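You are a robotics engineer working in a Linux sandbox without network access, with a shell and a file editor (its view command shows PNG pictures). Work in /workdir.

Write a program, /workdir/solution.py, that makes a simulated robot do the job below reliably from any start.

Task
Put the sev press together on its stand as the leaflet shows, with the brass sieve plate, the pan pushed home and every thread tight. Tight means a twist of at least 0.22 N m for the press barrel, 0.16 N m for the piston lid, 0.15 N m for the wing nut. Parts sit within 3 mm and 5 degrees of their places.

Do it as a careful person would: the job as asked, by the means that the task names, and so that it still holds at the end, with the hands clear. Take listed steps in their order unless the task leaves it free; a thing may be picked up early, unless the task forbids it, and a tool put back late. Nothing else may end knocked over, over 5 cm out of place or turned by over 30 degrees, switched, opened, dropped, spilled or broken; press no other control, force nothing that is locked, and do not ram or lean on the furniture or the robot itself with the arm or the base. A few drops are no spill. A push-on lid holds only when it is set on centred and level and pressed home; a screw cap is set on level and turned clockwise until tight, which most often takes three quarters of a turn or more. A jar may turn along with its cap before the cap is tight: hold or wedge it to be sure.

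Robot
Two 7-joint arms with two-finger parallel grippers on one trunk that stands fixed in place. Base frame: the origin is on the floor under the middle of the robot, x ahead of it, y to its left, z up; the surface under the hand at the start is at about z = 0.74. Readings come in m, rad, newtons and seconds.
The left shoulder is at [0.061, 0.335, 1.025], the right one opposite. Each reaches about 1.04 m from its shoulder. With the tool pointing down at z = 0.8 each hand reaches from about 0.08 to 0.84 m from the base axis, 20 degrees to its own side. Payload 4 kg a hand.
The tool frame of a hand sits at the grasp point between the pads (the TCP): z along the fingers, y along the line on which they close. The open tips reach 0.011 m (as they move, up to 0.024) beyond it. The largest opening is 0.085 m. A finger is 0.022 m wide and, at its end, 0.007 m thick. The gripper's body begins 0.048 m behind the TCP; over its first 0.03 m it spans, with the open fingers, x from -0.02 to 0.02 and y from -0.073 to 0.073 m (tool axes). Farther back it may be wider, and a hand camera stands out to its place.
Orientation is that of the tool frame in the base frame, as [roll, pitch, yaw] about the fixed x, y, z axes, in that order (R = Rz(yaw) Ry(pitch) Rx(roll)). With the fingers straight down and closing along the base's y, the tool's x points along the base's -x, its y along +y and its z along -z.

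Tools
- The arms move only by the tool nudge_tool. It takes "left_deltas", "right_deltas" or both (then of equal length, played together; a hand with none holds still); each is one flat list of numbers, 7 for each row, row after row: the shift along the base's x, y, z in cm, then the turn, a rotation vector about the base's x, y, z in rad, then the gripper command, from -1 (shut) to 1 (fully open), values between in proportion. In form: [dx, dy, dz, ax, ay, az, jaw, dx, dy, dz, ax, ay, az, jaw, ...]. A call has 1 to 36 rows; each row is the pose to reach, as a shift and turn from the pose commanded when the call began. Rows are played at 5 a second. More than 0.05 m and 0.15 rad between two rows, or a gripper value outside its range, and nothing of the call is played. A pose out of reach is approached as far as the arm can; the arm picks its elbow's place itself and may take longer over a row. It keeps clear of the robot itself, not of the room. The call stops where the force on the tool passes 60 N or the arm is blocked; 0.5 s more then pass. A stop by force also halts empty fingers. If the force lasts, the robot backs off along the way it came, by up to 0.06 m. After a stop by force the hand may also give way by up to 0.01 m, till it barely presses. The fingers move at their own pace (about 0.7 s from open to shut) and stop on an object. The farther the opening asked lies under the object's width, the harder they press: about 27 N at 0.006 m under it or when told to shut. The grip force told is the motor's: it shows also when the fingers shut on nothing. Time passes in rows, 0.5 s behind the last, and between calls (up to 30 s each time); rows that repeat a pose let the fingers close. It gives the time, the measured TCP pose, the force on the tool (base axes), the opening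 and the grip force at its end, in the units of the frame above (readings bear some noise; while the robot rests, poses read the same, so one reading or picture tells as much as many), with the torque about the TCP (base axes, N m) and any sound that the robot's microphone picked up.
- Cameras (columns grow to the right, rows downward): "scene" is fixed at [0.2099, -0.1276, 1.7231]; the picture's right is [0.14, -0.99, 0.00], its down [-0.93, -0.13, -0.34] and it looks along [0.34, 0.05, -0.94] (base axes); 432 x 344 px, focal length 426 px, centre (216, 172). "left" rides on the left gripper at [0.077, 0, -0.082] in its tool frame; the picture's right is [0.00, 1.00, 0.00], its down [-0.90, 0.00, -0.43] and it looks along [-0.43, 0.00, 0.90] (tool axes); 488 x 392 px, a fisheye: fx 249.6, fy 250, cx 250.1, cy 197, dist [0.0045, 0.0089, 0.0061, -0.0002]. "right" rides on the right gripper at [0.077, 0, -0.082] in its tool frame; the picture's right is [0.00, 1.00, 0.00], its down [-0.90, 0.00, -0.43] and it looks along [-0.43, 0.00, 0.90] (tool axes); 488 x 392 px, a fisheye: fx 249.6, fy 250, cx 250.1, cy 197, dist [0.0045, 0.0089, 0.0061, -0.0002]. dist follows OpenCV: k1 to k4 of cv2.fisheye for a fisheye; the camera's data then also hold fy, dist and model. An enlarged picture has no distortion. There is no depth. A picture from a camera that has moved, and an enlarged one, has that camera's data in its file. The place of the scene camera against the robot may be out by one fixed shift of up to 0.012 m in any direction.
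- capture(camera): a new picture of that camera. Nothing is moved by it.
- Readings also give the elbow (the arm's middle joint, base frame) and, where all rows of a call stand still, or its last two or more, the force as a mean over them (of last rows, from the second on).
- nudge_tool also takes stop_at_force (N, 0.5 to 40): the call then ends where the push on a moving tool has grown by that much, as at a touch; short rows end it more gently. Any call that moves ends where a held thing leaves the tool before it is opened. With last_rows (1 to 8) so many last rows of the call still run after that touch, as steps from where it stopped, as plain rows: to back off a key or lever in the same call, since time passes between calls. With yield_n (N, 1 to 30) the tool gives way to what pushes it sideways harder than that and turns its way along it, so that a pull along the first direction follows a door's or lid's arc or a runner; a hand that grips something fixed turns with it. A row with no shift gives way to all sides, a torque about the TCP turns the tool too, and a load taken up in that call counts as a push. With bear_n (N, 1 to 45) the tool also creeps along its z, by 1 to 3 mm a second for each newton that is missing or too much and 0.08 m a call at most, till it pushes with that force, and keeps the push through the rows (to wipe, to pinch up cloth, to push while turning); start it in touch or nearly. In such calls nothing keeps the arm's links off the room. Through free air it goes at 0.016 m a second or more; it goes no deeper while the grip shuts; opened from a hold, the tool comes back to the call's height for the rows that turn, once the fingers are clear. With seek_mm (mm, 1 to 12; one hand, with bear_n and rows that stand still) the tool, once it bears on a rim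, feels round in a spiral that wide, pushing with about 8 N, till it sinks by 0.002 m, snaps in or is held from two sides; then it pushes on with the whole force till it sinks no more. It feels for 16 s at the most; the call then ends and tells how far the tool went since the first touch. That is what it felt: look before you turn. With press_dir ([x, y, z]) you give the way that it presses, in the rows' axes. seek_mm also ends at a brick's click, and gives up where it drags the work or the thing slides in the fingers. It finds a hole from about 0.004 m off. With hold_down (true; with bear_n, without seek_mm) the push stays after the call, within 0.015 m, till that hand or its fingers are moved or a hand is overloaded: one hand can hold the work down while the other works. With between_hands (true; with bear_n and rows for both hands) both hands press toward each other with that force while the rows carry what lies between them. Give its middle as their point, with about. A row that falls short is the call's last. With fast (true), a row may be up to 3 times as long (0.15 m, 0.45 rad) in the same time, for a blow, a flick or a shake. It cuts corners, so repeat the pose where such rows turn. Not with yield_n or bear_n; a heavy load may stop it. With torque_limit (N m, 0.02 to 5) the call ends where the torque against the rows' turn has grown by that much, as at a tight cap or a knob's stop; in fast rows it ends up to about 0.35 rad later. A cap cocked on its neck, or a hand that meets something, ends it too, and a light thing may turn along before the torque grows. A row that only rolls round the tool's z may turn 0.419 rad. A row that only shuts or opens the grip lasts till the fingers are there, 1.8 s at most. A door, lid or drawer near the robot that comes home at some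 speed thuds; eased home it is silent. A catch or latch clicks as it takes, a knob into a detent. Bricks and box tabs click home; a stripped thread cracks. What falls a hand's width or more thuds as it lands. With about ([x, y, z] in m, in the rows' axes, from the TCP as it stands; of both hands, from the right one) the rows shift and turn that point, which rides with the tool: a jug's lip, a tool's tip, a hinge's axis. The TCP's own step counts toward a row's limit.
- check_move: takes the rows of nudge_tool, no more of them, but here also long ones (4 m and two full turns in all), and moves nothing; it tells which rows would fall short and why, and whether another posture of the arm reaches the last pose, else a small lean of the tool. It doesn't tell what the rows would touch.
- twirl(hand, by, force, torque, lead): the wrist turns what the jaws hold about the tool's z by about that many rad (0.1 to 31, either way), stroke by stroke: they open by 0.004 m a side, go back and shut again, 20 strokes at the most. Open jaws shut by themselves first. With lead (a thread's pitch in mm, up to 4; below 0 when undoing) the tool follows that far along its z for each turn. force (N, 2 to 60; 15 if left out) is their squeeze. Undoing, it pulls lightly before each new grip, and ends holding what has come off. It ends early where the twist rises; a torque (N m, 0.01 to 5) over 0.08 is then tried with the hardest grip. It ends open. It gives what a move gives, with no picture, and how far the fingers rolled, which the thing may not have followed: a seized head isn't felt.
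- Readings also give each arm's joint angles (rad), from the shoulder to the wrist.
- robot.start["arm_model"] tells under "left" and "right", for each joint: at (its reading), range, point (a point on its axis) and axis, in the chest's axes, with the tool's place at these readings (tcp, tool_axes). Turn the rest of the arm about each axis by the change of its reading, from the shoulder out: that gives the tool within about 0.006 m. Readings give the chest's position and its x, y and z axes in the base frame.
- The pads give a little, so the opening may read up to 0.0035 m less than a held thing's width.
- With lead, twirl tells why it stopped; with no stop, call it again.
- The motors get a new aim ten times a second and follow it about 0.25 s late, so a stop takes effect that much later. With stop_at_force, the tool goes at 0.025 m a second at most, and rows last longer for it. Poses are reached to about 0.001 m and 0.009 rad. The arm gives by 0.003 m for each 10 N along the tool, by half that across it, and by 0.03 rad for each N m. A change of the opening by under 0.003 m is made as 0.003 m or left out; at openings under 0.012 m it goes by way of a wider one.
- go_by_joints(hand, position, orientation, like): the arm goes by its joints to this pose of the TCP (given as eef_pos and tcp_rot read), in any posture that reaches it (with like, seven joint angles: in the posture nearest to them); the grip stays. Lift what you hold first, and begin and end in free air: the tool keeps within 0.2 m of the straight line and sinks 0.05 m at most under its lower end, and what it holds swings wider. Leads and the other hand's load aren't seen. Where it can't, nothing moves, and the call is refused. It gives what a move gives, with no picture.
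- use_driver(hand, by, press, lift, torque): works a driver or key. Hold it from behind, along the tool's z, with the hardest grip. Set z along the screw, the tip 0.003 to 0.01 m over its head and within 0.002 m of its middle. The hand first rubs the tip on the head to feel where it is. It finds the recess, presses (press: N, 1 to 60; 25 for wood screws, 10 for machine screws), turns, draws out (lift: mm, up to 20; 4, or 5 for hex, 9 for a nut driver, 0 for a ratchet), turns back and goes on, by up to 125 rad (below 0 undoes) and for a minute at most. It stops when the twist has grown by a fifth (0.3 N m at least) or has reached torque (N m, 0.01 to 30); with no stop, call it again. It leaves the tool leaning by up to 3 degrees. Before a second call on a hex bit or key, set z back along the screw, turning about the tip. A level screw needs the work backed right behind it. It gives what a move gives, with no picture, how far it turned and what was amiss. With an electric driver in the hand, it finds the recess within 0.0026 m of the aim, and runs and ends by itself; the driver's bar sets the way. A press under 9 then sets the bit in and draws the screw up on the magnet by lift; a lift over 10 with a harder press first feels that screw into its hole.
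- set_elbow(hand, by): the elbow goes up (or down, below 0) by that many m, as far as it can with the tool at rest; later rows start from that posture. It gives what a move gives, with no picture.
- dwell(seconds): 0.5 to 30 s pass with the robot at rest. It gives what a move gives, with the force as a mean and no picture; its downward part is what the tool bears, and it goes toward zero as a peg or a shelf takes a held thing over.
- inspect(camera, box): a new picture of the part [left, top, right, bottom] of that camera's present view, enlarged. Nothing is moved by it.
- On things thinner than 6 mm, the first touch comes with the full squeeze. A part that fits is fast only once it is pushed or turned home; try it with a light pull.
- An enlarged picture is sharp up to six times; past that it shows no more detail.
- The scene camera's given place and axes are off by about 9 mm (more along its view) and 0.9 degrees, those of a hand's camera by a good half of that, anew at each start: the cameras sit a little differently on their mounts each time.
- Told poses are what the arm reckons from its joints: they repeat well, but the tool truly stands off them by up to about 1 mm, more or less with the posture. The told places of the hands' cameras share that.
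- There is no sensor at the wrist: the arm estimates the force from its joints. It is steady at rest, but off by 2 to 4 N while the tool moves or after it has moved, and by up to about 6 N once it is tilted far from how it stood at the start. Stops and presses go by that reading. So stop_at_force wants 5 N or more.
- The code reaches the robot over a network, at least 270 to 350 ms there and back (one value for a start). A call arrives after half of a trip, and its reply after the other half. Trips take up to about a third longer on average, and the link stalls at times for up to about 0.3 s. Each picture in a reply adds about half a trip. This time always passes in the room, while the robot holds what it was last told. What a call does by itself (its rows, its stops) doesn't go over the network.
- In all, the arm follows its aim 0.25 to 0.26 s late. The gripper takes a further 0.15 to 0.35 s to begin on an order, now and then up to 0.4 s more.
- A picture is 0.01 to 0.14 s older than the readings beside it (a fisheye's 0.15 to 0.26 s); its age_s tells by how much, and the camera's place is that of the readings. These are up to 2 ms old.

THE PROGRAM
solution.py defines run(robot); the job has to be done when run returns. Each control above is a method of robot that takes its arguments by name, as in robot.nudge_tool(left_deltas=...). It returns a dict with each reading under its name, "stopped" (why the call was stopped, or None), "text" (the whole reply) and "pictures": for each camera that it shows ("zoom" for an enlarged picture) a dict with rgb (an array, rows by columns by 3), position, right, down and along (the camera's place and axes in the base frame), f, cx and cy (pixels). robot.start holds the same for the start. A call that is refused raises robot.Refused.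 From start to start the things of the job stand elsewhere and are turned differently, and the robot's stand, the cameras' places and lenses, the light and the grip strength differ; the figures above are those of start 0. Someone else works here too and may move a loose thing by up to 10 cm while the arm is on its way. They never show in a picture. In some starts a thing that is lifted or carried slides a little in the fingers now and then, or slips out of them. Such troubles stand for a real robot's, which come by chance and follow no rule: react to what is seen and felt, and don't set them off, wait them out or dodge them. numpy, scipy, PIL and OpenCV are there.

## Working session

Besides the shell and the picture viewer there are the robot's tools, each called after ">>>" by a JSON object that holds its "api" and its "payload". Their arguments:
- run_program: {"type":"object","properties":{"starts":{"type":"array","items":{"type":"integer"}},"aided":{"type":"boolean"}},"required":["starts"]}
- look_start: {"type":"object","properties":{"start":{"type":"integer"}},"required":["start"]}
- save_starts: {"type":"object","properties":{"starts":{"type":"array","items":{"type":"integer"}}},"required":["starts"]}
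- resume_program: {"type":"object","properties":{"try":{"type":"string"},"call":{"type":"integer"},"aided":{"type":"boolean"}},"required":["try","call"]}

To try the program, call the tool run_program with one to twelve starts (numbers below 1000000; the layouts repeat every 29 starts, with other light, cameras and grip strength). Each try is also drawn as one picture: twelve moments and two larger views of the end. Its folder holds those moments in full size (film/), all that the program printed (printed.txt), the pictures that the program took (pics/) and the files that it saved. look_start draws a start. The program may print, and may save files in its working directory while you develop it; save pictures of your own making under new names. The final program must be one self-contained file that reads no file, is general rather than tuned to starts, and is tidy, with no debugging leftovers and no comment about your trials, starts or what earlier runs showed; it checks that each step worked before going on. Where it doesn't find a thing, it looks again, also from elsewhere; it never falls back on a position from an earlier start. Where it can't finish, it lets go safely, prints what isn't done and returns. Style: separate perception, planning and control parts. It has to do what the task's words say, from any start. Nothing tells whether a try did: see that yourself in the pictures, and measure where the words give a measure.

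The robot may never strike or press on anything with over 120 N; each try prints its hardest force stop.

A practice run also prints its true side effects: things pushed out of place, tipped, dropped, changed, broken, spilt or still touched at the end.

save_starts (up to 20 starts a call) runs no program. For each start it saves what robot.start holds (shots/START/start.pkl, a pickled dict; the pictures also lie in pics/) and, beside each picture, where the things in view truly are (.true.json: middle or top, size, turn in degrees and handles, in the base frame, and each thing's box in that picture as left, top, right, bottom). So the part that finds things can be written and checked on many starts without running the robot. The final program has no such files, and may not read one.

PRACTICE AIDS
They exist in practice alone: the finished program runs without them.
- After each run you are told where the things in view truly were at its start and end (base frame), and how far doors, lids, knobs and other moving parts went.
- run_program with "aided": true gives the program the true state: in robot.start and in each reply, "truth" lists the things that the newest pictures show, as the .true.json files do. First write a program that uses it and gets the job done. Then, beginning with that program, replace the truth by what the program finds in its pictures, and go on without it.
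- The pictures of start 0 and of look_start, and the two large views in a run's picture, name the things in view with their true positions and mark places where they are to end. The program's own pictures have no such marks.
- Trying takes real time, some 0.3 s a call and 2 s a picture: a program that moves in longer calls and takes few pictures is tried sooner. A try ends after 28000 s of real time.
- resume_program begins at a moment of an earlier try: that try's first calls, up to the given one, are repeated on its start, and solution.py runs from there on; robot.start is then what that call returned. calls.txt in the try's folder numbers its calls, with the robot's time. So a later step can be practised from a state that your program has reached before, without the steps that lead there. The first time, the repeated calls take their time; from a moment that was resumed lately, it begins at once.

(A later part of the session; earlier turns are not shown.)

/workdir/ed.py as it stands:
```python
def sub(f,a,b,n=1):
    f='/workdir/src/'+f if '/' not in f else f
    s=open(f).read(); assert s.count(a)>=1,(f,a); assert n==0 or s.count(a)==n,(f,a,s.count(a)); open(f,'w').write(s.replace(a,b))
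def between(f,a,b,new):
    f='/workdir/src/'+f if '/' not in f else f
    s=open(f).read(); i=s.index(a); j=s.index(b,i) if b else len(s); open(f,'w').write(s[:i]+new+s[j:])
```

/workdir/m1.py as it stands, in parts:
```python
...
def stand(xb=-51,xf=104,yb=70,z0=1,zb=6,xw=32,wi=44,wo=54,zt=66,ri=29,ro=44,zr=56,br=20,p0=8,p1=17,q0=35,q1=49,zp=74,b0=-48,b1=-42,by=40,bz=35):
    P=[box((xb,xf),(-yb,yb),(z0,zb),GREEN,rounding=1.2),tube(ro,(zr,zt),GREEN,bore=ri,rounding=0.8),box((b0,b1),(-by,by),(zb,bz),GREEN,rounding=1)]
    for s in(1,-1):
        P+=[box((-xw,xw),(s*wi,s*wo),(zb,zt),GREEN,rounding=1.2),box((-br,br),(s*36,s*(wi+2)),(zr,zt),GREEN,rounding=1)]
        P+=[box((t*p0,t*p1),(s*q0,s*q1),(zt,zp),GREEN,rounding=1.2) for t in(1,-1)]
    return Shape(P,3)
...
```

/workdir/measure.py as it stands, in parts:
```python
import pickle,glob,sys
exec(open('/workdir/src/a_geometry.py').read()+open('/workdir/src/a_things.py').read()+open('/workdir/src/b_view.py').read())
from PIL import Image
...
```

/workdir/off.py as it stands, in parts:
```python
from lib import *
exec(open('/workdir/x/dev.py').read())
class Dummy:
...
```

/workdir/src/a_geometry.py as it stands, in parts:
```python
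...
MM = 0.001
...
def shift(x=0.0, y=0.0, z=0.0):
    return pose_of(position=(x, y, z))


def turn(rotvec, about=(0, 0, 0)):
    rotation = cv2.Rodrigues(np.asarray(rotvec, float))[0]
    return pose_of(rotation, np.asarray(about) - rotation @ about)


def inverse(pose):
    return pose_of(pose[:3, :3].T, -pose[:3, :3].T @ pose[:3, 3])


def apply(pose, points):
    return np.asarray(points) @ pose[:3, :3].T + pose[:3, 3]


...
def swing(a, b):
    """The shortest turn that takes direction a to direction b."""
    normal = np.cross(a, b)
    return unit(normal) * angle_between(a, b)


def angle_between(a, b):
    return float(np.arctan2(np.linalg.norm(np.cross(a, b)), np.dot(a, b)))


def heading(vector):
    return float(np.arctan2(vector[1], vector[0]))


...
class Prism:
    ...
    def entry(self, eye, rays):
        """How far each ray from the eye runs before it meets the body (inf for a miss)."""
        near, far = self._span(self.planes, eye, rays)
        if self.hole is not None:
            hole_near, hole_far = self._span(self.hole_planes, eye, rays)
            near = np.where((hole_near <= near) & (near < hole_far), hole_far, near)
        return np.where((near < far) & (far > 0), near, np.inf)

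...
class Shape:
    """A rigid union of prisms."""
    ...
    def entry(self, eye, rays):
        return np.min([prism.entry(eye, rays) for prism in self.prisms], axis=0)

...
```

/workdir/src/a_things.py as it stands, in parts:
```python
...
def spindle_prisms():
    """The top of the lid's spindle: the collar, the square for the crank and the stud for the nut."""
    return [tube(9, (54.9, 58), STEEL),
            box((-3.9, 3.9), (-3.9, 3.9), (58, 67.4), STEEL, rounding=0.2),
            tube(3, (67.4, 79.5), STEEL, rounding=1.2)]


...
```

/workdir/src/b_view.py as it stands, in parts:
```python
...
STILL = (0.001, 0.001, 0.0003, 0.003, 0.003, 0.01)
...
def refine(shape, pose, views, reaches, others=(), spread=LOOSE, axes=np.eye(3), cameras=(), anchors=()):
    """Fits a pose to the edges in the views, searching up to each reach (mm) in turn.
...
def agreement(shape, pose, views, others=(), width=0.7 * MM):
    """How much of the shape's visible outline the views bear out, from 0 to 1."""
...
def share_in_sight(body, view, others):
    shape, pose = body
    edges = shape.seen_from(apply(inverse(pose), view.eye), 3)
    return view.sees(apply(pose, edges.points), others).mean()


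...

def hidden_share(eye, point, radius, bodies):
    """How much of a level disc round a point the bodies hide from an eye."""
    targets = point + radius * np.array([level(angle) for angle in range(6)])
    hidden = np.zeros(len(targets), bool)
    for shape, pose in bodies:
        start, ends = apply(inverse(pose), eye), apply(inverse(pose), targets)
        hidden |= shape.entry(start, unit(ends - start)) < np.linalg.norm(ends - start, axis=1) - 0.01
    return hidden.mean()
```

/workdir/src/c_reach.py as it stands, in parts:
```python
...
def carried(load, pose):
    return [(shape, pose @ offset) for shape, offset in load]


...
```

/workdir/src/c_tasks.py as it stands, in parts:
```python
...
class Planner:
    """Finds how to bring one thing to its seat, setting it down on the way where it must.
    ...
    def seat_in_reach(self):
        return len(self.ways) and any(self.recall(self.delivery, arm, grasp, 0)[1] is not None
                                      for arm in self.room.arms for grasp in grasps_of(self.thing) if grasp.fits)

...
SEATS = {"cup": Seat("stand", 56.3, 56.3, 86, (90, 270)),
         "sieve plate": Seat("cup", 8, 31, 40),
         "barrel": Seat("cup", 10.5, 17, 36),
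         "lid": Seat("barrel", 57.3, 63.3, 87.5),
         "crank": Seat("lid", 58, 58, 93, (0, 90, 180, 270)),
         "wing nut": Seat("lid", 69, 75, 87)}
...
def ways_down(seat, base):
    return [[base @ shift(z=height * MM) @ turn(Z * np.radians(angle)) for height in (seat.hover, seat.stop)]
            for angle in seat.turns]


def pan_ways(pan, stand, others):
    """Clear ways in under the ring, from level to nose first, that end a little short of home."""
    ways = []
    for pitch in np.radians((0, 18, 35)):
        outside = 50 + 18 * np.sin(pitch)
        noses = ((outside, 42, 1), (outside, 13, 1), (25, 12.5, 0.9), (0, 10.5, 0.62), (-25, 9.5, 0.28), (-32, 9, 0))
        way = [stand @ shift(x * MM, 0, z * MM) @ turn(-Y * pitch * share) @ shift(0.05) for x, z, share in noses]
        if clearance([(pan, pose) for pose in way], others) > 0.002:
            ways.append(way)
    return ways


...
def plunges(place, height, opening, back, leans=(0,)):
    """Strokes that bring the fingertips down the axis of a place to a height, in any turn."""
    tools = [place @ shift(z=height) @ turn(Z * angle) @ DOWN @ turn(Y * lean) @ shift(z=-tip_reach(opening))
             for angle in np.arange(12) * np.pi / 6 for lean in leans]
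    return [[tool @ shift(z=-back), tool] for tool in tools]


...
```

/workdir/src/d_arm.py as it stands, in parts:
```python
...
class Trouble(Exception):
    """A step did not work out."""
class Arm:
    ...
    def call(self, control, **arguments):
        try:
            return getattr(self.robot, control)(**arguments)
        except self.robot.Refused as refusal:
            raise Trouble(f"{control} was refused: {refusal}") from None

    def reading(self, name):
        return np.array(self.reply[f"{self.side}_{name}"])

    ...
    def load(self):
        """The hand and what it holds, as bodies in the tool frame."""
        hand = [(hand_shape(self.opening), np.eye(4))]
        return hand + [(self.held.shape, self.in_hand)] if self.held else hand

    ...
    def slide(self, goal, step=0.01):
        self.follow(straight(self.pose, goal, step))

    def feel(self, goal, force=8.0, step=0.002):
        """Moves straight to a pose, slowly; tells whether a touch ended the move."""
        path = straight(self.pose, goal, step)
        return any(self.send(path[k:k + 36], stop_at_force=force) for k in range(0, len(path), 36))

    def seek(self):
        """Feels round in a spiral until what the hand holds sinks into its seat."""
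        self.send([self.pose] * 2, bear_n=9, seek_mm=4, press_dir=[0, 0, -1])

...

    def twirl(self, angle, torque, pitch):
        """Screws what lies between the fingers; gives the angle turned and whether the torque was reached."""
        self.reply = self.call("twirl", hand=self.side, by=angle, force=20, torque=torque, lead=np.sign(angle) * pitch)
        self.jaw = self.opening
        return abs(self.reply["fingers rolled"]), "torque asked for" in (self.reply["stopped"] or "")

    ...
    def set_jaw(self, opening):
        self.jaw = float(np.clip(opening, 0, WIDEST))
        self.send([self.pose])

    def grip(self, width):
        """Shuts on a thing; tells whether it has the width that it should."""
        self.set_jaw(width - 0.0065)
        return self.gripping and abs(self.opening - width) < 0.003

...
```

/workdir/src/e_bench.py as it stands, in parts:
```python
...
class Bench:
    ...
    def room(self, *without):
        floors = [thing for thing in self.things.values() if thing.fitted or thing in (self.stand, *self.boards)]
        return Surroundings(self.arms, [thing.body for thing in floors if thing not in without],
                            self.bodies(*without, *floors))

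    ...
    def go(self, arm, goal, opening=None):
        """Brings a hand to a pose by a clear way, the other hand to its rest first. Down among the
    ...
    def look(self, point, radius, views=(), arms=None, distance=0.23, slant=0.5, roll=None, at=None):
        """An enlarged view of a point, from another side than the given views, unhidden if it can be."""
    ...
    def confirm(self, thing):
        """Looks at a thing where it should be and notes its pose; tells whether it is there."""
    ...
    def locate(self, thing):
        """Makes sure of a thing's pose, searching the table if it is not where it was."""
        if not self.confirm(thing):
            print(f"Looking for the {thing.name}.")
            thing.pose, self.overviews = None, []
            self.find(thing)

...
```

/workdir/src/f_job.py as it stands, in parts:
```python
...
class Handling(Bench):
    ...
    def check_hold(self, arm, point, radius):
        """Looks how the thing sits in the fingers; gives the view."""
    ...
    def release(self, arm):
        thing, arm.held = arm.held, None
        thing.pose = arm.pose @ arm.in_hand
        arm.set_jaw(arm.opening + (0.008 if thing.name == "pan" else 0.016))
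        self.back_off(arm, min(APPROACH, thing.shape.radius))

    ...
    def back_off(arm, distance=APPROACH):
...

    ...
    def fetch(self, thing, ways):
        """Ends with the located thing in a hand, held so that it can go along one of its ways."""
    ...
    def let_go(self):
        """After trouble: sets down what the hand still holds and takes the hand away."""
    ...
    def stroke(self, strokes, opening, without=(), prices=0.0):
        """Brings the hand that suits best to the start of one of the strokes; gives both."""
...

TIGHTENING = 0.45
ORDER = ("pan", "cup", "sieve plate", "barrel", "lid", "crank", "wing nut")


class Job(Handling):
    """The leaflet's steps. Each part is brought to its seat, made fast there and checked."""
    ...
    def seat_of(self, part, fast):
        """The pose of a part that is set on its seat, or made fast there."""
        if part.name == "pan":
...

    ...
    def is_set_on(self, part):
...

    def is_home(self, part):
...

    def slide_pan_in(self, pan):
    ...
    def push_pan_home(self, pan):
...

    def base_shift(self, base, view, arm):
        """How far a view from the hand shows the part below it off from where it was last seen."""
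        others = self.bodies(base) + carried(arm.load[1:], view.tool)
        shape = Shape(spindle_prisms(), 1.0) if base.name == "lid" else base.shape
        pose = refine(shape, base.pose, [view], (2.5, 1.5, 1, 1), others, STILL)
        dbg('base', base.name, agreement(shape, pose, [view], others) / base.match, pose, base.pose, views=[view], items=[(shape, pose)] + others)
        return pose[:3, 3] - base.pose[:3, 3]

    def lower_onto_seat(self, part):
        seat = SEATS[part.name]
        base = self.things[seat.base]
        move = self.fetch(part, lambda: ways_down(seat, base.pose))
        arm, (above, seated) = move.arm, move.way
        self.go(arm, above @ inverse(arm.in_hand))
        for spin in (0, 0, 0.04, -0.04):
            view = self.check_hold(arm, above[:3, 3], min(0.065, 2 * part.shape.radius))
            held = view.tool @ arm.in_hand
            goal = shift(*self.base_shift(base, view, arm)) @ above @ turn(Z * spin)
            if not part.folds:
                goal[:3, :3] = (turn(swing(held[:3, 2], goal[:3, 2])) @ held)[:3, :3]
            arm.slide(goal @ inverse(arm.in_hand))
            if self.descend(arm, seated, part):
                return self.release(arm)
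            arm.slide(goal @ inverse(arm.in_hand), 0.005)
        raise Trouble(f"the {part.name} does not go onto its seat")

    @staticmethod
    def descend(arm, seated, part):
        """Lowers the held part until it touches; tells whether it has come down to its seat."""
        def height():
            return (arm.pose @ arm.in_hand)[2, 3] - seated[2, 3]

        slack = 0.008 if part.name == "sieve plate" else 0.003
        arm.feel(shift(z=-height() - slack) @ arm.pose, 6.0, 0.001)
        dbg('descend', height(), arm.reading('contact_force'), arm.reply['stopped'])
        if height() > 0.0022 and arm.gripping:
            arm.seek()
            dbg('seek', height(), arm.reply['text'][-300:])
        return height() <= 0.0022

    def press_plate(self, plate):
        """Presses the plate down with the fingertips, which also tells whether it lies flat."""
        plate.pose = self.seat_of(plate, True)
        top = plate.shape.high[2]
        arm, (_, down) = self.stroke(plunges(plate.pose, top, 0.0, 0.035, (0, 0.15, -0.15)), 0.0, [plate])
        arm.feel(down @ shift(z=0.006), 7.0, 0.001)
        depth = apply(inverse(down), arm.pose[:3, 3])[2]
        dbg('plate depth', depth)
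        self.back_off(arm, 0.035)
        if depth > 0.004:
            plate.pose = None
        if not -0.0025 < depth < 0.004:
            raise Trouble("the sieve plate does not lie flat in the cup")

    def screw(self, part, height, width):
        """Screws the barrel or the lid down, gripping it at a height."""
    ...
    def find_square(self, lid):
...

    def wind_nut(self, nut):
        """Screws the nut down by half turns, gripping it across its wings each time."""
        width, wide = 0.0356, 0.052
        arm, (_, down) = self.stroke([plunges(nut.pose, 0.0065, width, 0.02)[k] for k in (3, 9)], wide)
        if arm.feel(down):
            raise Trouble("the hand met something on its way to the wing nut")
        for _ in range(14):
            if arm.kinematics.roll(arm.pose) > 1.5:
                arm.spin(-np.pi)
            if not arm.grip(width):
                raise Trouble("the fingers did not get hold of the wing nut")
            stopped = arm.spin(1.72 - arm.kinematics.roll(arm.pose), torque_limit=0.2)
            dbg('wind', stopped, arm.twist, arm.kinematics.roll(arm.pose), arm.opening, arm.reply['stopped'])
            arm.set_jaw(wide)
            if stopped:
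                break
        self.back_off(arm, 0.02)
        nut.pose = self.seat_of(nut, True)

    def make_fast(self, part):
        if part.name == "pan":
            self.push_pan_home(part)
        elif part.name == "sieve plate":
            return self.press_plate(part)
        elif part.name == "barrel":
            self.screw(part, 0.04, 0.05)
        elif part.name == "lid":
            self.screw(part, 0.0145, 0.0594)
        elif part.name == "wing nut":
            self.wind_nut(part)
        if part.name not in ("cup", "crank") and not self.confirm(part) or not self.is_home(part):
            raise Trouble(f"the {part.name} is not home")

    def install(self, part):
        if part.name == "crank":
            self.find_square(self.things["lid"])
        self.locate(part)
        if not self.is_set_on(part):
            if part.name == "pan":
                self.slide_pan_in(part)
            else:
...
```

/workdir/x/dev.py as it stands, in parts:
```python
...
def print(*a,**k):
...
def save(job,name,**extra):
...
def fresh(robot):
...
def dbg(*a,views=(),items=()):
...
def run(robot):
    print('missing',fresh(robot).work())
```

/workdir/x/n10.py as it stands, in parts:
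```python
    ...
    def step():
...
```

```bash
cd /workdir; cut -c1-480 runs/040_start0/log.txt | grep -v "examine\|hover\|floor\|in hand" | head -100
```

```text
>> True True
411 plan wing nut 2 right c2.3 lean 2>2 w35 o57
422 grip 35.3mm 35.4mm [-0.3 -1.6  2.1]
>> Trouble: the right arm was stopped: stopped in row 9 (right hand): the held thing left the tool; the commanded pose is now the measured one.
424 == trouble cpu 14 rss 216 clock 1342.0
425 MOVED wing nut [ 7. -3. -5.] yaw 78.00 68.00 tilt 55 90
>> Looking for the wing nut.
446 plan wing nut 1 right c2.4 lean 2>64 w35 o57
458 grip 35.3mm 35.4mm [0.2 1.2 1.7]
464 set down [ 0.1 -0.4 -0.5]
465 MOVED wing nut [-3.  5. -2.] yaw 45.00 47.00 tilt 26 0
470 plan wing nut 0 right c0.2 lean 0>0 w36 o58
478 grip 35.6mm 35.6mm [-0.5  1.2  1.4]
480 == above cpu 35 rss 288 clock 1481.3
481 base lid 1.01 at[610 -32 904] tilt0 yaw-164 err[0 0 0] T0,-157 d[ 0.   0.4 -0. ] 0.0deg
>> down [-0.7051 -0.5698 74.1303]
>>  pos [610.5 -32.2 966.5] F [0.  0.1 0.6] T [-0.01 -0.06 -0.05] open 0.0356 | stopped in row 26 (right hand): the force on the tool changed by as much as was asked; the commanded pose now lies on the row's line, as far along as the tool got
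>> down [-0.2121 -0.4918 73.7143]
485 == down cpu 35 rss 288 clock 1489.8
>> [-0.4226 -0.8741 75.8563] 0.01697195885915513
491 == on cpu 36 rss 288 clock 1498.1
>> 0 True 0.0148 tw -0.10 roll 1.60 [-0.3  2.9  0.1] nut [0.61, -0.033, 0.949] -64 t0 crank t5 y22 lid y-158 t0 False
>> 1 True 0.0148 tw -0.01 roll 1.60 [0.7 0.  2.9] nut [0.61, -0.033, 0.949] 116 t0 crank t5 y22 lid y-158 t0 False
>> 2 True 0.0148 tw -0.12 roll 1.60 [1.1 2.2 3.6] nut [0.61, -0.033, 0.948] -63 t0 crank t5 y22 lid y-158 t0 False
>> 3 True 0.0148 tw -0.26 roll 1.60 [ 0.5 -2.8  0.2] nut [0.61, -0.032, 0.948] 118 t0 crank t5 y22 lid y-158 t0 False
>> 4 True 0.0148 tw -0.16 roll 1.60 [0.4 0.2 3.7] nut [0.61, -0.033, 0.947] -61 t0 crank t5 y22 lid y-157 t0 False
>> 5 True 0.0148 tw -0.23 roll 1.60 [ 0.5 -1.8  1.8] nut [0.61, -0.033, 0.947] 120 t0 crank t5 y23 lid y-157 t0 False
>> 6 True 0.0148 tw -0.07 roll 1.60 [ 2.  -0.6  2.7] nut [0.61, -0.033, 0.946] -59 t0 crank t5 y23 lid y-157 t0 False
>> 7 True 0.0148 tw -0.16 roll 1.61 [ 0.5 -2.8  0.4] nut [0.61, -0.032, 0.946] 121 t0 crank t5 y23 lid y-157 t0 False
>> 8 True 0.0148 tw -0.12 roll 1.60 [0.2 0.6 4.3] nut [0.61, -0.032, 0.945] -57 t0 crank t5 y23 lid y-157 t0 False
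>> 9 True 0.0148 tw -0.14 roll 1.60 [ 0.4  2.8 -0.6] nut [0.61, -0.033, 0.945] 125 t0 crank t4 y22 lid y-157 t0 False
>> 10 True 0.0144 tw -0.10 roll 1.60 [ 0.2  0.1 -0.6] nut [0.609, -0.032, 0.944] -49 t0 crank t2 y22 lid y-157 t0 False
>> 11 True 0.014 tw -0.07 roll 1.60 [0.6 2.6 0.2] nut [0.61, -0.033, 0.944] 139 t0 crank t0 y22 lid y-157 t0 False
>> 12 True 0.014 tw -0.08 roll -1.00 [0.4 0.9 0. ] nut [0.61, -0.033, 0.944] 109 t0 crank t0 y22 lid y-157 t0 stopped in row 9 (right hand): the torque grew by the amount
>> dwell [-0.07, -0.06, -0.05, -0.05]
>> {'name': 'wing nut', 'centre': [0.61, -0.033, 0.944], 'size': [0.036, 0.015, 0.021], 'yaw': 109.0, 'tilt': 0, 'foot_top_z': [0.933, 0.954]}
>> ['chest axes', 'chest position', 'clock', 'left_contact_force', 'left_eef_pos', 'left_elbow', 'left_ft_torque', 'left_grasp_force', 'left_joint angles', 'left_mean force', 'left_opening', 'left_tcp_rot', 'pictures', 'right_contact_force', 'right_eef_pos', 'right_elbow', 'right_ft_torque', 'right_grasp_force', 'right_joint angles', 'right_mean force', 'right_opening', 'right_tcp_rot', 'stopped', 'text', 'truth']
>>  266:0.10 263:0.22 261:0.15 260:0.06 257:0.20 | dwell [0.05, 0.01, 0.01, -0.01] 0.014 nut [0.61, -0.033, 0.944] 98 t0 crank t0 y21 lid y-158 t0
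>>  255:-0.31 256:-0.33 256:-0.23 257:-0.21 257:-0.20 257:-0.29 258:-0.22 258:-0.14 258:-0.07 258:-0.12 258:-0.24 258:-0.19 258:-0.06 258:-0.12 258:-0.30 259:-0.34 262:-0.21 265:-0.30 269:-0.20 272:-0.23 276:-0.19 279:-0.30 283:-0.27 286:-0.24 | dwell [-0.21, -0.22, -0.23, -0.22] 0.014 nut [0.61, -0.033, 0.944] 133 t0 crank t0 y26 lid y-153 t0
>>  285:-0.10 282:-0.12 280:-0.05 277:0.02 275:0.04 274:0.03 274:0.01 274:-0.01 274:-0.03 274:-0.10 274:-0.12 274:-0.09 274:-0.06 274:-0.06 274:-0.13 274:-0.22 274:-0.23 273:-0.06 271:0.03 267:0.11 264:0.10 263:0.07 260:0.12 256:0.17 | dwell [0.07, 0.04, 0.02, 0.02] 0.014 nut [0.61, -0.033, 0.944] 98 t0 crank t0 y22 lid y-157 t0
>>  254:0.21 251:0.18 248:0.17 245:0.34 241:0.12 238:0.28 235:0.47 232:0.55 229:0.45 227:0.58 | dwell [0.3, 0.17, 0.1, 0.07] 0.0144 nut [0.61, -0.033, 0.944] 64 t0 crank t0 y21 lid y-158 t0
>>  221:0.38 221:0.60 219:0.59 216:0.58 213:0.59 210:0.74 205:0.53 203:0.58 200:0.88 199:0.72 | dwell [0.46, 0.37, 0.3, 0.23] 0.0148 nut [0.61, -0.033, 0.944] 31 t0 crank t0 y19 lid y-160 t0
>>  190:0.36 188:0.54 186:0.50 184:0.77 181:0.70 179:0.61 178:0.82 175:0.86 172:0.92 169:0.85 | dwell [0.58, 0.55, 0.46, 0.4] 0.0166 nut [0.61, -0.032, 0.944] -1 t0 crank t0 y17 lid y-161 t0
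>>  159:0.56 158:0.77 156:0.73 154:0.75 151:0.90 149:0.85 146:0.87 144:0.83 141:0.91 138:1.02 | dwell [0.63, 0.6, 0.57, 0.55] 0.0184 nut [0.61, -0.032, 0.944] -31 t0 crank t0 y16 lid y-163 t0
>>  132:0.40 132:0.14 132:-0.18 132:-0.15 132:-0.25 132:-0.29 132:-0.28 132:-0.25 132:-0.11 132:-0.13 132:-0.26 132:-0.16 132:-0.12 132:-0.16 132:-0.02 132:-0.14 132:-0.26 133:-0.40 134:-0.44 134:-0.46 135:-0.35 135:-0.30 136:-0.21 136:-0.26 | dwell [-0.25, -0.26, -0.24, -0.25] 0.014 nut [0.61, -0.033, 0.944] -4 t0 crank t0 y39 lid y-140 t0
>> open [-0.12, -0.13, -0.13, -0.13] nut [0.61, -0.033, 0.944] -4 t0 crank t0 y39 lid y-140 t0
```

```bash
cd /workdir && grep -h -B3 "descend" runs/0[23]*/log.txt | grep "descend\|base" | cut -c1-150 | tail -40
```

```text
144 base stand 1.35 at[582 -36 778] tilt0 yaw-174 err[-1 -1  1] T0,-85 d[-0.4 -0.4 -0.1] 0.2deg
146 descend 0.0mm [-1.6 -0.1  3.7]
167 base cup 0.99 at[609 -32 809] tilt0 yaw96 err[0 0 1] T0,-85 d[0.  0.6 0. ] 0.1deg
169 descend -3.4mm [0.  1.7 3. ] stopped in row 17 (left hand): the force on the tool changed by as much as was asked; the 
254 base cup 0.65 at[610 -32 809] tilt0 yaw96 err[1 0 1] T0,-85 d[0.2 0.7 0. ] 0.2deg
256 descend -0.3mm [-0.4  2.1  3.6]
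312 base barrel 0.51 at[609 -33 844] tilt0 yaw96 err[-1  0  0] T0,-176 d[-0.5 -0.5  0.1] 0.1deg
314 descend -0.0mm [ 0.5  1.7 -0.1] stopped in row 27 (right hand): the force on the tool changed by as much as was asked; the
387 base lid 1.51 at[610 -32 904] tilt0 yaw-164 err[0 1 0] T0,-155 d[ 0.3  0.7 -0. ] 0.0deg
389 descend 8.2mm [-0.2  0.9  1.2] stopped in row 27 (right hand): the force on the tool changed by as much as was asked; the
392 base lid 1.30 at[610 -32 904] tilt0 yaw-164 err[0 0 0] T0,-156 d[-0.3  0.8 -0. ] 0.0deg
394 descend 8.0mm [-0.6  0.4  0.8] stopped in row 28 (right hand): the force on the tool changed by as much as was asked; the
397 base lid 1.27 at[609 -32 904] tilt0 yaw-164 err[-1  0  0] T0,-156 d[-0.4  0.9  0. ] 0.0deg
399 descend 8.4mm [0.6 0.7 0.8] stopped in row 27 (right hand): the force on the tool changed by as much as was asked; the
425 base lid 1.87 at[609 -33 904] tilt0 yaw-161 err[-1  0  0] T0,-157 d[-0.5 -0.1 -0. ] 0.0deg
427 descend 1.2mm [0.9 0.1 1.9] stopped in row 33 (right hand): the force on the tool changed by as much as was asked; the
452 base lid 1.69 at[610 -34 904] tilt0 yaw-74 err[ 0 -1  0] T0,-157 d[ 0.  -0.9  0. ] 0.0deg
454 descend 8.6mm [ 0.2 -0.2  1.1] stopped in row 28 (right hand): the force on the tool changed by as much as was asked; the
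457 base lid 1.11 at[610 -34 904] tilt0 yaw-74 err[0 0 0] T0,-157 d[ 0.1 -1.6 -0. ] 0.0deg
459 descend 9.0mm [1.3 1.  1.3] stopped in row 27 (right hand): the force on the tool changed by as much as was asked; the
462 base lid 0.90 at[610 -33 904] tilt0 yaw-74 err[0 1 0] T0,-158 d[ 0.2 -0.7 -0. ] 0.0deg
464 descend 2.8mm [-0.2 -0.1  0.6] stopped in row 34 (right hand): the force on the tool changed by as much as was asked; the
490 base lid 2.01 at[611 -34 904] tilt0 yaw-65 err[1 0 0] T0,-156 d[ 0.7 -0.7 -0. ] 0.0deg
492 descend 0.8mm [-0.1 -0.6  1.3] stopped in row 34 (right hand): the force on the tool changed by as much as was asked; the
517 base lid 1.80 at[610 -32 904] tilt0 yaw10 err[0 1 0] T0,-157 d[0.4 0.4 0. ] 0.0deg
519 descend 9.3mm [0.3 0.2 1.3] stopped in row 25 (right hand): the force on the tool changed by as much as was asked; the
522 base lid 1.64 at[610 -34 904] tilt0 yaw10 err[0 0 0] T0,-157 d[ 0.5 -0.9 -0. ] 0.0deg
524 descend 9.5mm [0.5 0.9 1.7] stopped in row 27 (right hand): the force on the tool changed by as much as was asked; the
527 base lid 1.57 at[610 -34 904] tilt0 yaw10 err[0 0 0] T0,-157 d[ 0.6 -0.9 -0. ] 0.0deg
529 descend 9.4mm [0.  0.4 1.4] stopped in row 25 (right hand): the force on the tool changed by as much as was asked; the
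532 base lid 0.77 at[610 -34 904] tilt0 yaw10 err[0 0 0] T0,-157 d[ 0.5 -0.9 -0. ] 0.0deg
534 descend 9.8mm [1.1 0.  0.8] stopped in row 25 (right hand): the force on the tool changed by as much as was asked; the
```

```bash
cd /workdir && python - <<'E'
from ed import *
sub('d_arm.py','''    def seek(self):''','''    def resting_twist(self):
        self.reply = self.call("dwell", seconds=1.0)
        return self.twist

    def seek(self):''')
sub('d_arm.py','''    def twirl(self, angle''','''    def tighten(self, tool, torque, idle):
        """Turns on in small steps until the twist has risen over the idle one by the torque; gives
        the pose come to and whether it has."""
        twists = [0.0] * 3
        while self.kinematics.roll(tool) < 2.6 and np.mean(twists[-3:]) < torque:
            if len(twists) > 12 and np.mean(twists[-5:]) < torque / 4:
                break
            tool = self.spin(tool, 0.06)[0]
            twists.append(self.twist - idle)
        dbg('tighten', np.round(twists[3:], 2).tolist(), idle)
        return tool, np.mean(twists[-3:]) >= torque

    def twirl(self, angle''')
sub('b_view.py','''def hidden_share(''','''def press_lean(stand, parts, views):
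    """The turn about the cup's lugs by which the bodies that stand on the cup lean, and how well
    the views agree with it; the parts are given upright."""
    def fit(angle):
        lean = turn(stand[:3, 1] * angle, apply(stand, 0.066 * Z))
        bodies = [(shape, lean @ pose) for shape, pose in parts]
        scores = [agreement(*body, views, bodies[:k] + bodies[k + 1:], 1.2 * MM) for k, body in enumerate(bodies)]
        return np.mean(scores), lean

    return max(map(fit, np.radians(np.arange(-10, 10.1, 0.5))), key=lambda entry: entry[0])


def hidden_share(''')
sub('c_tasks.py','''def pan_ways(''','''def along_lugs(ways, stand):
    """Of the crank's ways, those that leave it near the line of the cup's lugs, where its weight
    does least to tip the press."""
    return [way for way in ways if abs(way[-1][:3, 0] @ stand[:3, 1]) > 0.68]


def pan_ways(''')
f='f_job.py'
sub(f,'''TIGHTENING = 0.45
''','''TIGHTENING = 0.45
NUT_TIGHTENING = 0.55
''')
between(f,'    def base_shift(','    def press_plate(','''    def base_shift(self, base, view, arm):
        """How far a view from the hand shows the part below it off from where it was last seen."""
        others = self.bodies(base) + carried(arm.load[1:], view.tool)
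        shape = Shape(spindle_prisms(), 1.0) if base.name == "lid" else base.shape
        pose = refine(shape, base.pose, [view], (2.5, 1.5, 1, 1), others, STILL)
        score = agreement(shape, pose, [view], others)
        dbg('base', base.name, score / base.match, share_in_sight((shape, pose), view, others), pose, base.pose, views=[view], items=[(shape, pose)] + others)
        if 0 < score < 0.25 * base.match and share_in_sight((shape, pose), view, others) > 0.3:
            raise Trouble(f"the {base.name} is not where it was")
        return pose[:3, 3] - base.pose[:3, 3]

    def seat_ways(self, part):
        ways = ways_down(SEATS[part.name], self.things[SEATS[part.name].base].pose)
        if part.name == "crank" and Planner(part, self.room(part), along_lugs(ways, self.stand.pose)).seat_in_reach():
            return along_lugs(ways, self.stand.pose)
        return ways

    def lower_onto_seat(self, part):
        base = self.things[SEATS[part.name].base]
        move = self.fetch(part, lambda: self.seat_ways(part))
        arm, (above, seated) = move.arm, move.way
        self.go(arm, above @ inverse(arm.in_hand))
        for spin in (0, 0, 0.04, -0.04):
            view = self.check_hold(arm, above[:3, 3], min(0.065, 2 * part.shape.radius))
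            held = view.tool @ arm.in_hand
            goal = shift(*self.base_shift(base, view, arm)) @ above @ turn(Z * spin)
            if not part.folds:
                goal[:3, :3] = (turn(swing(held[:3, 2], goal[:3, 2])) @ held)[:3, :3]
            arm.slide(goal @ inverse(arm.in_hand))
            if self.descend(arm, seated):
                return self.release(arm)
            arm.slide(goal @ inverse(arm.in_hand), 0.005)
        raise Trouble(f"the {part.name} does not go onto its seat")

    @staticmethod
    def descend(arm, seated):
        """Lowers the held part until it touches; tells whether it has come down to its seat."""
        def height():
            return (arm.pose @ arm.in_hand)[2, 3] - seated[2, 3]

        touched = arm.feel(shift(z=-height() - 0.01) @ arm.pose, 6.0, 0.001)
        dbg('descend', height(), arm.reading('contact_force'), arm.reply['stopped'])
        if not touched:
            raise Trouble(f"the {arm.held.name} met nothing where its seat should be")
        if height() > 0.0022 and arm.gripping:
            arm.seek()
            dbg('seek', height(), arm.reply['text'][-300:])
        return height() <= 0.0022

''')
between(f,'    def wind_nut(',None,'''    def wind_nut(self, nut):
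        """Screws the nut down by half turns. The pads take its hub, with the wings between them."""
        width, wide = 0.0152, 0.05
        upright = shift(*self.things["lid"].pose[:2, 3], nut.pose[2, 3]) @ turn(Z * heading(nut.pose[:, 0]))
        arm, (_, tool) = self.stroke(plunges(upright, 0.005, width, 0.025)[::6], wide)
        if arm.feel(tool):
            raise Trouble("the hand met something on its way to the wing nut")
        idle, roll, tight = arm.resting_twist(), arm.kinematics.roll, False
        for _ in range(18):
            if roll(tool) > 1.0:
                tool = arm.spin(tool, -np.pi)[0]
            if not arm.grip(width):
                raise Trouble("the fingers did not get hold of the wing nut")
            tool, stopped = arm.spin(tool, 1.6 - roll(tool), 0.07, 0.001, torque_limit=0.35)
            dbg('wind', stopped, arm.twist, arm.opening)
            if stopped:
                tool, tight = arm.tighten(tool, NUT_TIGHTENING, idle)
            arm.set_jaw(wide)
            if tight:
                break
        self.back_off(arm, 0.025)
        wings_lag = 0.4
        nut.pose = shift(*self.seat_of(nut, True)[:3, 3]) @ turn(Z * (heading(tool[:, 0]) + wings_lag))
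        if not tight:
            raise Trouble("the wing nut does not get tight")

    def make_fast(self, part):
        if part.name == "pan":
            self.push_pan_home(part)
        elif part.name == "sieve plate":
            return self.press_plate(part)
        elif part.name == "barrel":
            self.screw(part, 0.04, 0.05)
        elif part.name == "lid":
            self.screw(part, 0.0145, 0.0594)
        elif part.name == "crank":
            return None
        elif part.name == "wing nut":
            self.wind_nut(part)
        if part.name != "cup" and not self.confirm(part) or not self.is_home(part):
            raise Trouble(f"the {part.name} is not home")

    def install(self, part):
        self.locate(part)
        if not self.is_set_on(part):
            if part.name == "crank":
                self.find_square(self.things["lid"])
            if part.name == "pan":
                self.slide_pan_in(part)
            else:
                self.lower_onto_seat(part)
            dbg.save(self, part.name + ' on')
            if part.name != "sieve plate" and not (self.confirm(part) and self.is_set_on(part)):
                raise Trouble(f"the {part.name} does not sit on its seat")
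        self.make_fast(part)
        part.fitted = True

    def set_upright(self, lean):
        """Takes the leaning press by the stud, or by the nut on it, and brings it upright."""
        lid, crank, nut = (self.things[name] for name in ("lid", "crank", "wing nut"))
        top = apply(lid.pose, 0.074 * Z)
        aside = shift(*(apply(lean, top) - top))
        place = shift(*top) @ turn(Z * heading((lid if nut.pose is None else nut).pose[:, 0]))
        strokes = [[aside @ above, aside @ down, down] for above, down in plunges(place, 0.0, 0.01, 0.025)[::6]]
        arm, (_, leaning, upright) = self.stroke(strokes, 0.05, [lid, crank, nut])
        if arm.feel(leaning):
            raise Trouble("the hand met something on its way to the top of the press")
        arm.set_jaw(0)
        arm.feel(upright, 15.0, 0.001)
        arm.set_jaw(0.05)
        self.back_off(arm, 0.025)

    def review(self):
        """Finds the stand again, and sees to it that the press stands upright in it."""
        before = self.stand.pose
        try:
            self.locate(self.stand)
        except Trouble:
            self.stand.pose = before
            raise
        for name in ORDER:
            if self.things[name].fitted:
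                self.things[name].pose = self.stand.pose @ inverse(before) @ self.things[name].pose
        barrel, lid = self.things["barrel"], self.things["lid"]
        for _ in range(3 * lid.fitted):
            views = []
            for _ in range(2):
                views.append(self.look(lid.pose[:3, 3], 0.075, views, distance=0.27, slant=0.7, at=lid))
            score, lean = press_lean(self.stand.pose, [barrel.body, lid.body], views)
            dbg('lean', score, np.degrees(angle_between(lean[:3, 2], Z)), views=views, items=[(lid.shape, lean @ lid.pose)])
            if angle_between(lean[:3, 2], Z) < 0.025:
                return
            print("Setting the press upright.")
            self.set_upright(lean)
        if lid.fitted:
            raise Trouble("the press leans")

    def check_all(self):
        """Looks at the finished press; a part that is no longer home counts as not fitted."""
        self.review()
        for name in ("pan", "crank", "wing nut"):
            part = self.things[name]
            part.fitted = self.confirm(part) and self.is_home(part)

    def attempt(self, step, *arguments, tries=6):
        """Does a step, letting go and starting it again after trouble; tells whether it got done."""
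        for count in range(tries):
            try:
                if count and self.things["pan"].fitted and step != self.check_all:
                    self.review()
                step(*arguments)
                return True
            except Trouble as trouble:
                print(f"Trouble: {trouble}.")
                dbg.save(self, 'trouble')
            try:
                self.let_go()
            except Trouble as trouble:
                print(f"Trouble while letting go: {trouble}.")
        return False

    def missing(self):
        return [self.things[name] for name in ORDER if not self.things[name].fitted]

    def assemble(self):
        """Tells whether all parts got fitted and passed the last check."""
        for _ in range(2):
            for part in self.missing():
                if not self.attempt(self.install, part):
                    return False
                dbg.save(self, part.name)
            if self.attempt(self.check_all, tries=3) and not self.missing():
                return True
        return False

    def work(self):
        done = False
        if self.stand.pose is not None or self.attempt(self.take_stock, tries=2):
            dbg.save(self, 'stock')
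            if not self.things["pan"].fitted:
                self.attempt(self.draw_stand_near, tries=2)
            done = self.assemble()
        self.attempt(lambda: self.go(self.active, self.active.rest), tries=1)
        names = [part.name for part in self.missing()] or ["the last check"]
        print("The press is assembled." if done else f"Not done: {', '.join(names)}.")


def run(robot):
    Job(robot).work()
''')
sub('/workdir/x/dev.py',"    print('missing',fresh(robot).work())","    job=fresh(robot); job.work(); save(job,'end')")
E
python build.py x/dev.py; free -m
```

```text
2390 lines
               total        used        free      shared  buff/cache   available
Mem:            3984         317        3663          13         225        3667
Swap:              0           0           0
```

>>> {"api": "run_program", "payload": {"starts": [1,3,5,6,8,9], "aided": true}}

```text
start 1: the program ran to its end; ended at 1832 s after 625 calls; force stops 0; side effects: none; picture: runs/041_start1/film.png
truly, at the start (base frame, m): press stand middle [0.652, -0.059, 0.777], turned 17.0 degrees; catch pan middle [0.659, 0.225, 0.771], turned -90.0 degrees; lugged cup middle [0.536, 0.232, 0.762], turned -46.0 degrees; brass sieve plate middle [0.606, 0.11, 0.759], turned -90.0 degrees; crank middle [0.541, -0.258, 0.776], turned 42.0 degrees; press barrel middle [0.705, -0.235, 0.775], turned -179.0 degrees; piston lid middle [0.703, -0.357, 0.779], turned -32.0 degrees; wing nut middle [0.559, -0.402, 0.747], turned 93.0 degrees; barrel board middle [0.606, -0.28, 0.748], turned -90.0 degrees; cup and plate board middle [0.616, 0.17, 0.749], turned -90.0 degrees; steel slot plate middle [0.681, 0.11, 0.759], turned -90.0 degrees
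truly, at the end (base frame, m): press stand middle [0.652, -0.059, 0.777], turned 17.0 degrees; catch pan middle [0.646, -0.042, 0.769], turned 17.0 degrees; lugged cup middle [0.643, -0.033, 0.808], turned 16.0 degrees; crank middle [0.615, -0.045, 0.941], turned -157.0 degrees; press barrel middle [0.643, -0.033, 0.844], turned -123.0 degrees; piston lid middle [0.643, -0.033, 0.904], turned 114.0 degrees; wing nut middle [0.643, -0.033, 0.944], turned -124.0 degrees; barrel board middle [0.606, -0.28, 0.748], turned -90.0 degrees; cup and plate board middle [0.616, 0.17, 0.749], turned -90.0 degrees
Trouble: the pan caught on the stand.
Trouble: the pan caught on the stand.
Looking for the lid.
Putting the wing nut aside.
The press is assembled.

start 3: the program ran to its end; ended at 1892 s after 622 calls; force stops 0; side effects: none; picture: runs/041_start3/film.png
truly, at the start (base frame, m): press stand middle [0.642, 0.105, 0.777], turned -13.0 degrees; catch pan middle [0.759, 0.375, 0.771], turned -90.0 degrees; lugged cup middle [0.61, 0.3, 0.762], turned 62.0 degrees; brass sieve plate middle [0.706, 0.26, 0.759], turned -90.0 degrees; crank middle [0.651, -0.263, 0.764], turned -90.0 degrees; press barrel middle [0.76, -0.046, 0.775], turned -133.0 degrees; piston lid middle [0.725, -0.177, 0.779], turned -127.0 degrees; wing nut middle [0.613, -0.269, 0.747], turned -54.0 degrees; barrel board middle [0.706, -0.13, 0.748], turned -90.0 degrees; cup and plate board middle [0.716, 0.32, 0.749], turned -90.0 degrees; steel slot plate middle [0.781, 0.26, 0.759], turned -90.0 degrees
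truly, at the end (base frame, m): press stand middle [0.642, 0.105, 0.777], turned -13.0 degrees; catch pan middle [0.646, 0.122, 0.769], turned -13.0 degrees; lugged cup middle [0.648, 0.132, 0.808], turned -14.0 degrees; crank middle [0.622, 0.116, 0.941], turned -149.0 degrees; press barrel middle [0.648, 0.132, 0.844], turned 143.0 degrees; piston lid middle [0.648, 0.132, 0.904], turned -58.0 degrees; wing nut middle [0.648, 0.132, 0.944], turned -88.0 degrees; cup and plate board middle [0.716, 0.32, 0.749], turned -90.0 degrees
Trouble: there is no clear way for the left arm.
Trouble: the pan is not home.
Looking for the wing nut.
Looking for the wing nut.
Trouble: there is no clear way for the left arm.
Trouble: there is no clear way for the left arm.
Trouble: there is no clear way for the left arm.
Trouble: there is no clear way for the left arm.
Trouble: there is no clear way for the left arm.
Trouble: there is no clear way for the left arm.
Not done: the last check.

start 5: the program ran to its end; ended at 1600 s after 541 calls; force stops 0; side effects: none; picture: runs/041_start5/film.png
truly, at the start (base frame, m): press stand middle [0.586, -0.045, 0.777], turned -102.0 degrees; catch pan middle [0.661, 0.233, 0.771], turned -92.0 degrees; lugged cup middle [0.549, 0.221, 0.762], turned -92.0 degrees; brass sieve plate middle [0.604, 0.12, 0.759], turned -92.0 degrees; crank middle [0.461, -0.341, 0.759], turned 52.0 degrees; press barrel middle [0.62, -0.191, 0.775], turned -74.0 degrees; piston lid middle [0.721, -0.308, 0.779], turned -43.0 degrees; wing nut middle [0.568, -0.314, 0.757], turned 73.0 degrees; cup and plate board middle [0.616, 0.179, 0.749], turned -92.0 degrees; steel slot plate middle [0.679, 0.117, 0.759], turned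 -92.0 degrees; barrel board middle [0.606, -0.28, 0.748], turned -90.0 degrees
truly, at the end (base frame, m): press stand middle [0.586, -0.045, 0.777], turned -102.0 degrees; catch pan middle [0.603, -0.049, 0.769], turned -102.0 degrees; lugged cup middle [0.613, -0.05, 0.808], turned -103.0 degrees; crank middle [0.604, -0.079, 0.941], turned -108.0 degrees; press barrel middle [0.613, -0.05, 0.844], turned 78.0 degrees; piston lid middle [0.613, -0.05, 0.904], turned 164.0 degrees; wing nut middle [0.613, -0.05, 0.944], turned -103.0 degrees; barrel board middle [0.606, -0.28, 0.748], turned -90.0 degrees; cup and plate board middle [0.616, 0.179, 0.749], turned -92.0 degrees
Looking for the lid.
The press is assembled.

start 6: the program ran to its end; ended at 532 s after 220 calls; force stops 0; side effects: none; picture: runs/041_start6/film.png
truly, at the start (base frame, m): press stand middle [0.561, 0.063, 0.777], turned 81.0 degrees; catch pan middle [0.66, 0.329, 0.771], turned -92.0 degrees; lugged cup middle [0.514, 0.272, 0.762], turned 56.0 degrees; brass sieve plate middle [0.602, 0.216, 0.759], turned -92.0 degrees; crank middle [0.534, -0.15, 0.774], turned 158.0 degrees; press barrel middle [0.674, -0.08, 0.775], turned -18.0 degrees; piston lid middle [0.653, -0.228, 0.79], turned -93.0 degrees; wing nut middle [0.499, -0.26, 0.749], turned 162.0 degrees; barrel board middle [0.611, -0.176, 0.748], turned -93.0 degrees; cup and plate board middle [0.614, 0.276, 0.749], turned -92.0 degrees; steel slot plate middle [0.676, 0.213, 0.759], turned -92.0 degrees; press leaflet middle [0.884, -0.028, 0.873], turned -94.0 degrees
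truly, at the end (base frame, m): press stand middle [0.561, 0.063, 0.777], turned 81.0 degrees; catch pan middle [0.401, -0.08, 0.761], turned 149.0 degrees; lugged cup middle [0.514, 0.272, 0.762], turned 56.0 degrees; brass sieve plate middle [0.602, 0.216, 0.759], turned -92.0 degrees; crank middle [0.534, -0.15, 0.774], turned 158.0 degrees; press barrel middle [0.674, -0.08, 0.775], turned -18.0 degrees; piston lid middle [0.653, -0.228, 0.79], turned -93.0 degrees; wing nut middle [0.499, -0.26, 0.749], turned 162.0 degrees; cup and plate board middle [0.614, 0.276, 0.749], turned -92.0 degrees; barrel board middle [0.611, -0.176, 0.748], turned -93.0 degrees; steel slot plate middle [0.676, 0.213, 0.759], turned -92.0 degrees
Trouble: there is no clear way for the left arm.
Trouble: there is no clear way for the left arm.
Trouble: there is no clear way for the left arm.
Trouble: the fingers did not get hold of the pan.
Looking for the pan.
Trouble: there is no clear way for the left arm.
Trouble: there is no clear way for the left arm.
Not done: pan, cup, sieve plate, barrel, lid, crank, wing nut.

start 8: the program ran to its end; ended at 1590 s after 539 calls; force stops 0; side effects: none; picture: runs/041_start8/film.png
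truly, at the start (base frame, m): press stand middle [0.612, -0.074, 0.777], turned -76.0 degrees; catch pan middle [0.709, 0.225, 0.771], turned -90.0 degrees; lugged cup middle [0.556, 0.07, 0.759], turned -23.0 degrees; brass sieve plate middle [0.656, 0.11, 0.759], turned -90.0 degrees; crank middle [0.598, -0.271, 0.776], turned 151.0 degrees; press barrel middle [0.706, -0.224, 0.775], turned 108.0 degrees; piston lid middle [0.689, -0.322, 0.779], turned 95.0 degrees; wing nut middle [0.654, -0.429, 0.747], turned 146.0 degrees; barrel board middle [0.652, -0.289, 0.748], turned -93.0 degrees; cup and plate board middle [0.666, 0.17, 0.749], turned -90.0 degrees; steel slot plate middle [0.731, 0.11, 0.759], turned -90.0 degrees
truly, at the end (base frame, m): press stand middle [0.612, -0.074, 0.777], turned -76.0 degrees; catch pan middle [0.63, -0.07, 0.769], turned -76.0 degrees; lugged cup middle [0.639, -0.067, 0.808], turned 103.0 degrees; crank middle [0.631, -0.097, 0.941], turned -106.0 degrees; press barrel middle [0.639, -0.067, 0.844], turned 51.0 degrees; piston lid middle [0.639, -0.067, 0.904], turned 165.0 degrees; wing nut middle [0.639, -0.067, 0.944], turned -51.0 degrees; barrel board middle [0.652, -0.289, 0.748], turned -93.0 degrees
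Trouble: the pan does not sit on its seat.
The press is assembled.

start 9: the program ran to its end; ended at 1415 s after 597 calls; force stops 0; side effects: none; picture: runs/041_start9/film.png
truly, at the start (base frame, m): press stand middle [0.683, -0.105, 0.777], turned -84.0 degrees; catch pan middle [0.705, 0.163, 0.771], turned -96.0 degrees; lugged cup middle [0.56, 0.144, 0.762], turned 73.0 degrees; brass sieve plate middle [0.64, 0.054, 0.759], turned -96.0 degrees; crank middle [0.522, -0.286, 0.759], turned -108.0 degrees; press barrel middle [0.704, -0.255, 0.775], turned 130.0 degrees; piston lid middle [0.769, -0.387, 0.779], turned 50.0 degrees; wing nut middle [0.655, -0.483, 0.747], turned 169.0 degrees; barrel board middle [0.656, -0.33, 0.748], turned -90.0 degrees; cup and plate board middle [0.656, 0.113, 0.749], turned -96.0 degrees; steel slot plate middle [0.714, 0.046, 0.759], turned -96.0 degrees
truly, at the end (base frame, m): press stand middle [0.652, -0.107, 0.777], turned -85.0 degrees; catch pan middle [0.67, -0.104, 0.769], turned -85.0 degrees; lugged cup middle [0.68, -0.104, 0.808], turned 95.0 degrees; brass sieve plate middle [0.681, -0.104, 0.805], turned -111.0 degrees; crank middle [0.522, -0.286, 0.759], turned -108.0 degrees; press barrel middle [0.395, -0.015, 0.765], turned -49.0 degrees; piston lid middle [0.769, -0.387, 0.779], turned 111.0 degrees; wing nut middle [0.655, -0.483, 0.747], turned 169.0 degrees; barrel board middle [0.656, -0.33, 0.748], turned -90.0 degrees
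Trouble: the sieve plate met nothing where its seat should be.
Looking for the sieve plate.
Looking for the sieve plate.
Trouble: the sieve plate was not found.
Looking for the sieve plate.
Trouble: the sieve plate was not found.
Looking for the sieve plate.
Trouble: the sieve plate was not found.
Looking for the sieve plate.
Looking for the sieve plate.
Putting the barrel aside.
Looking for the sieve plate.
Trouble: the sieve plate was not found.
Looking for the sieve plate.
Trouble: the sieve plate was not found.
Not done: sieve plate, barrel, lid, crank, wing nut.
```

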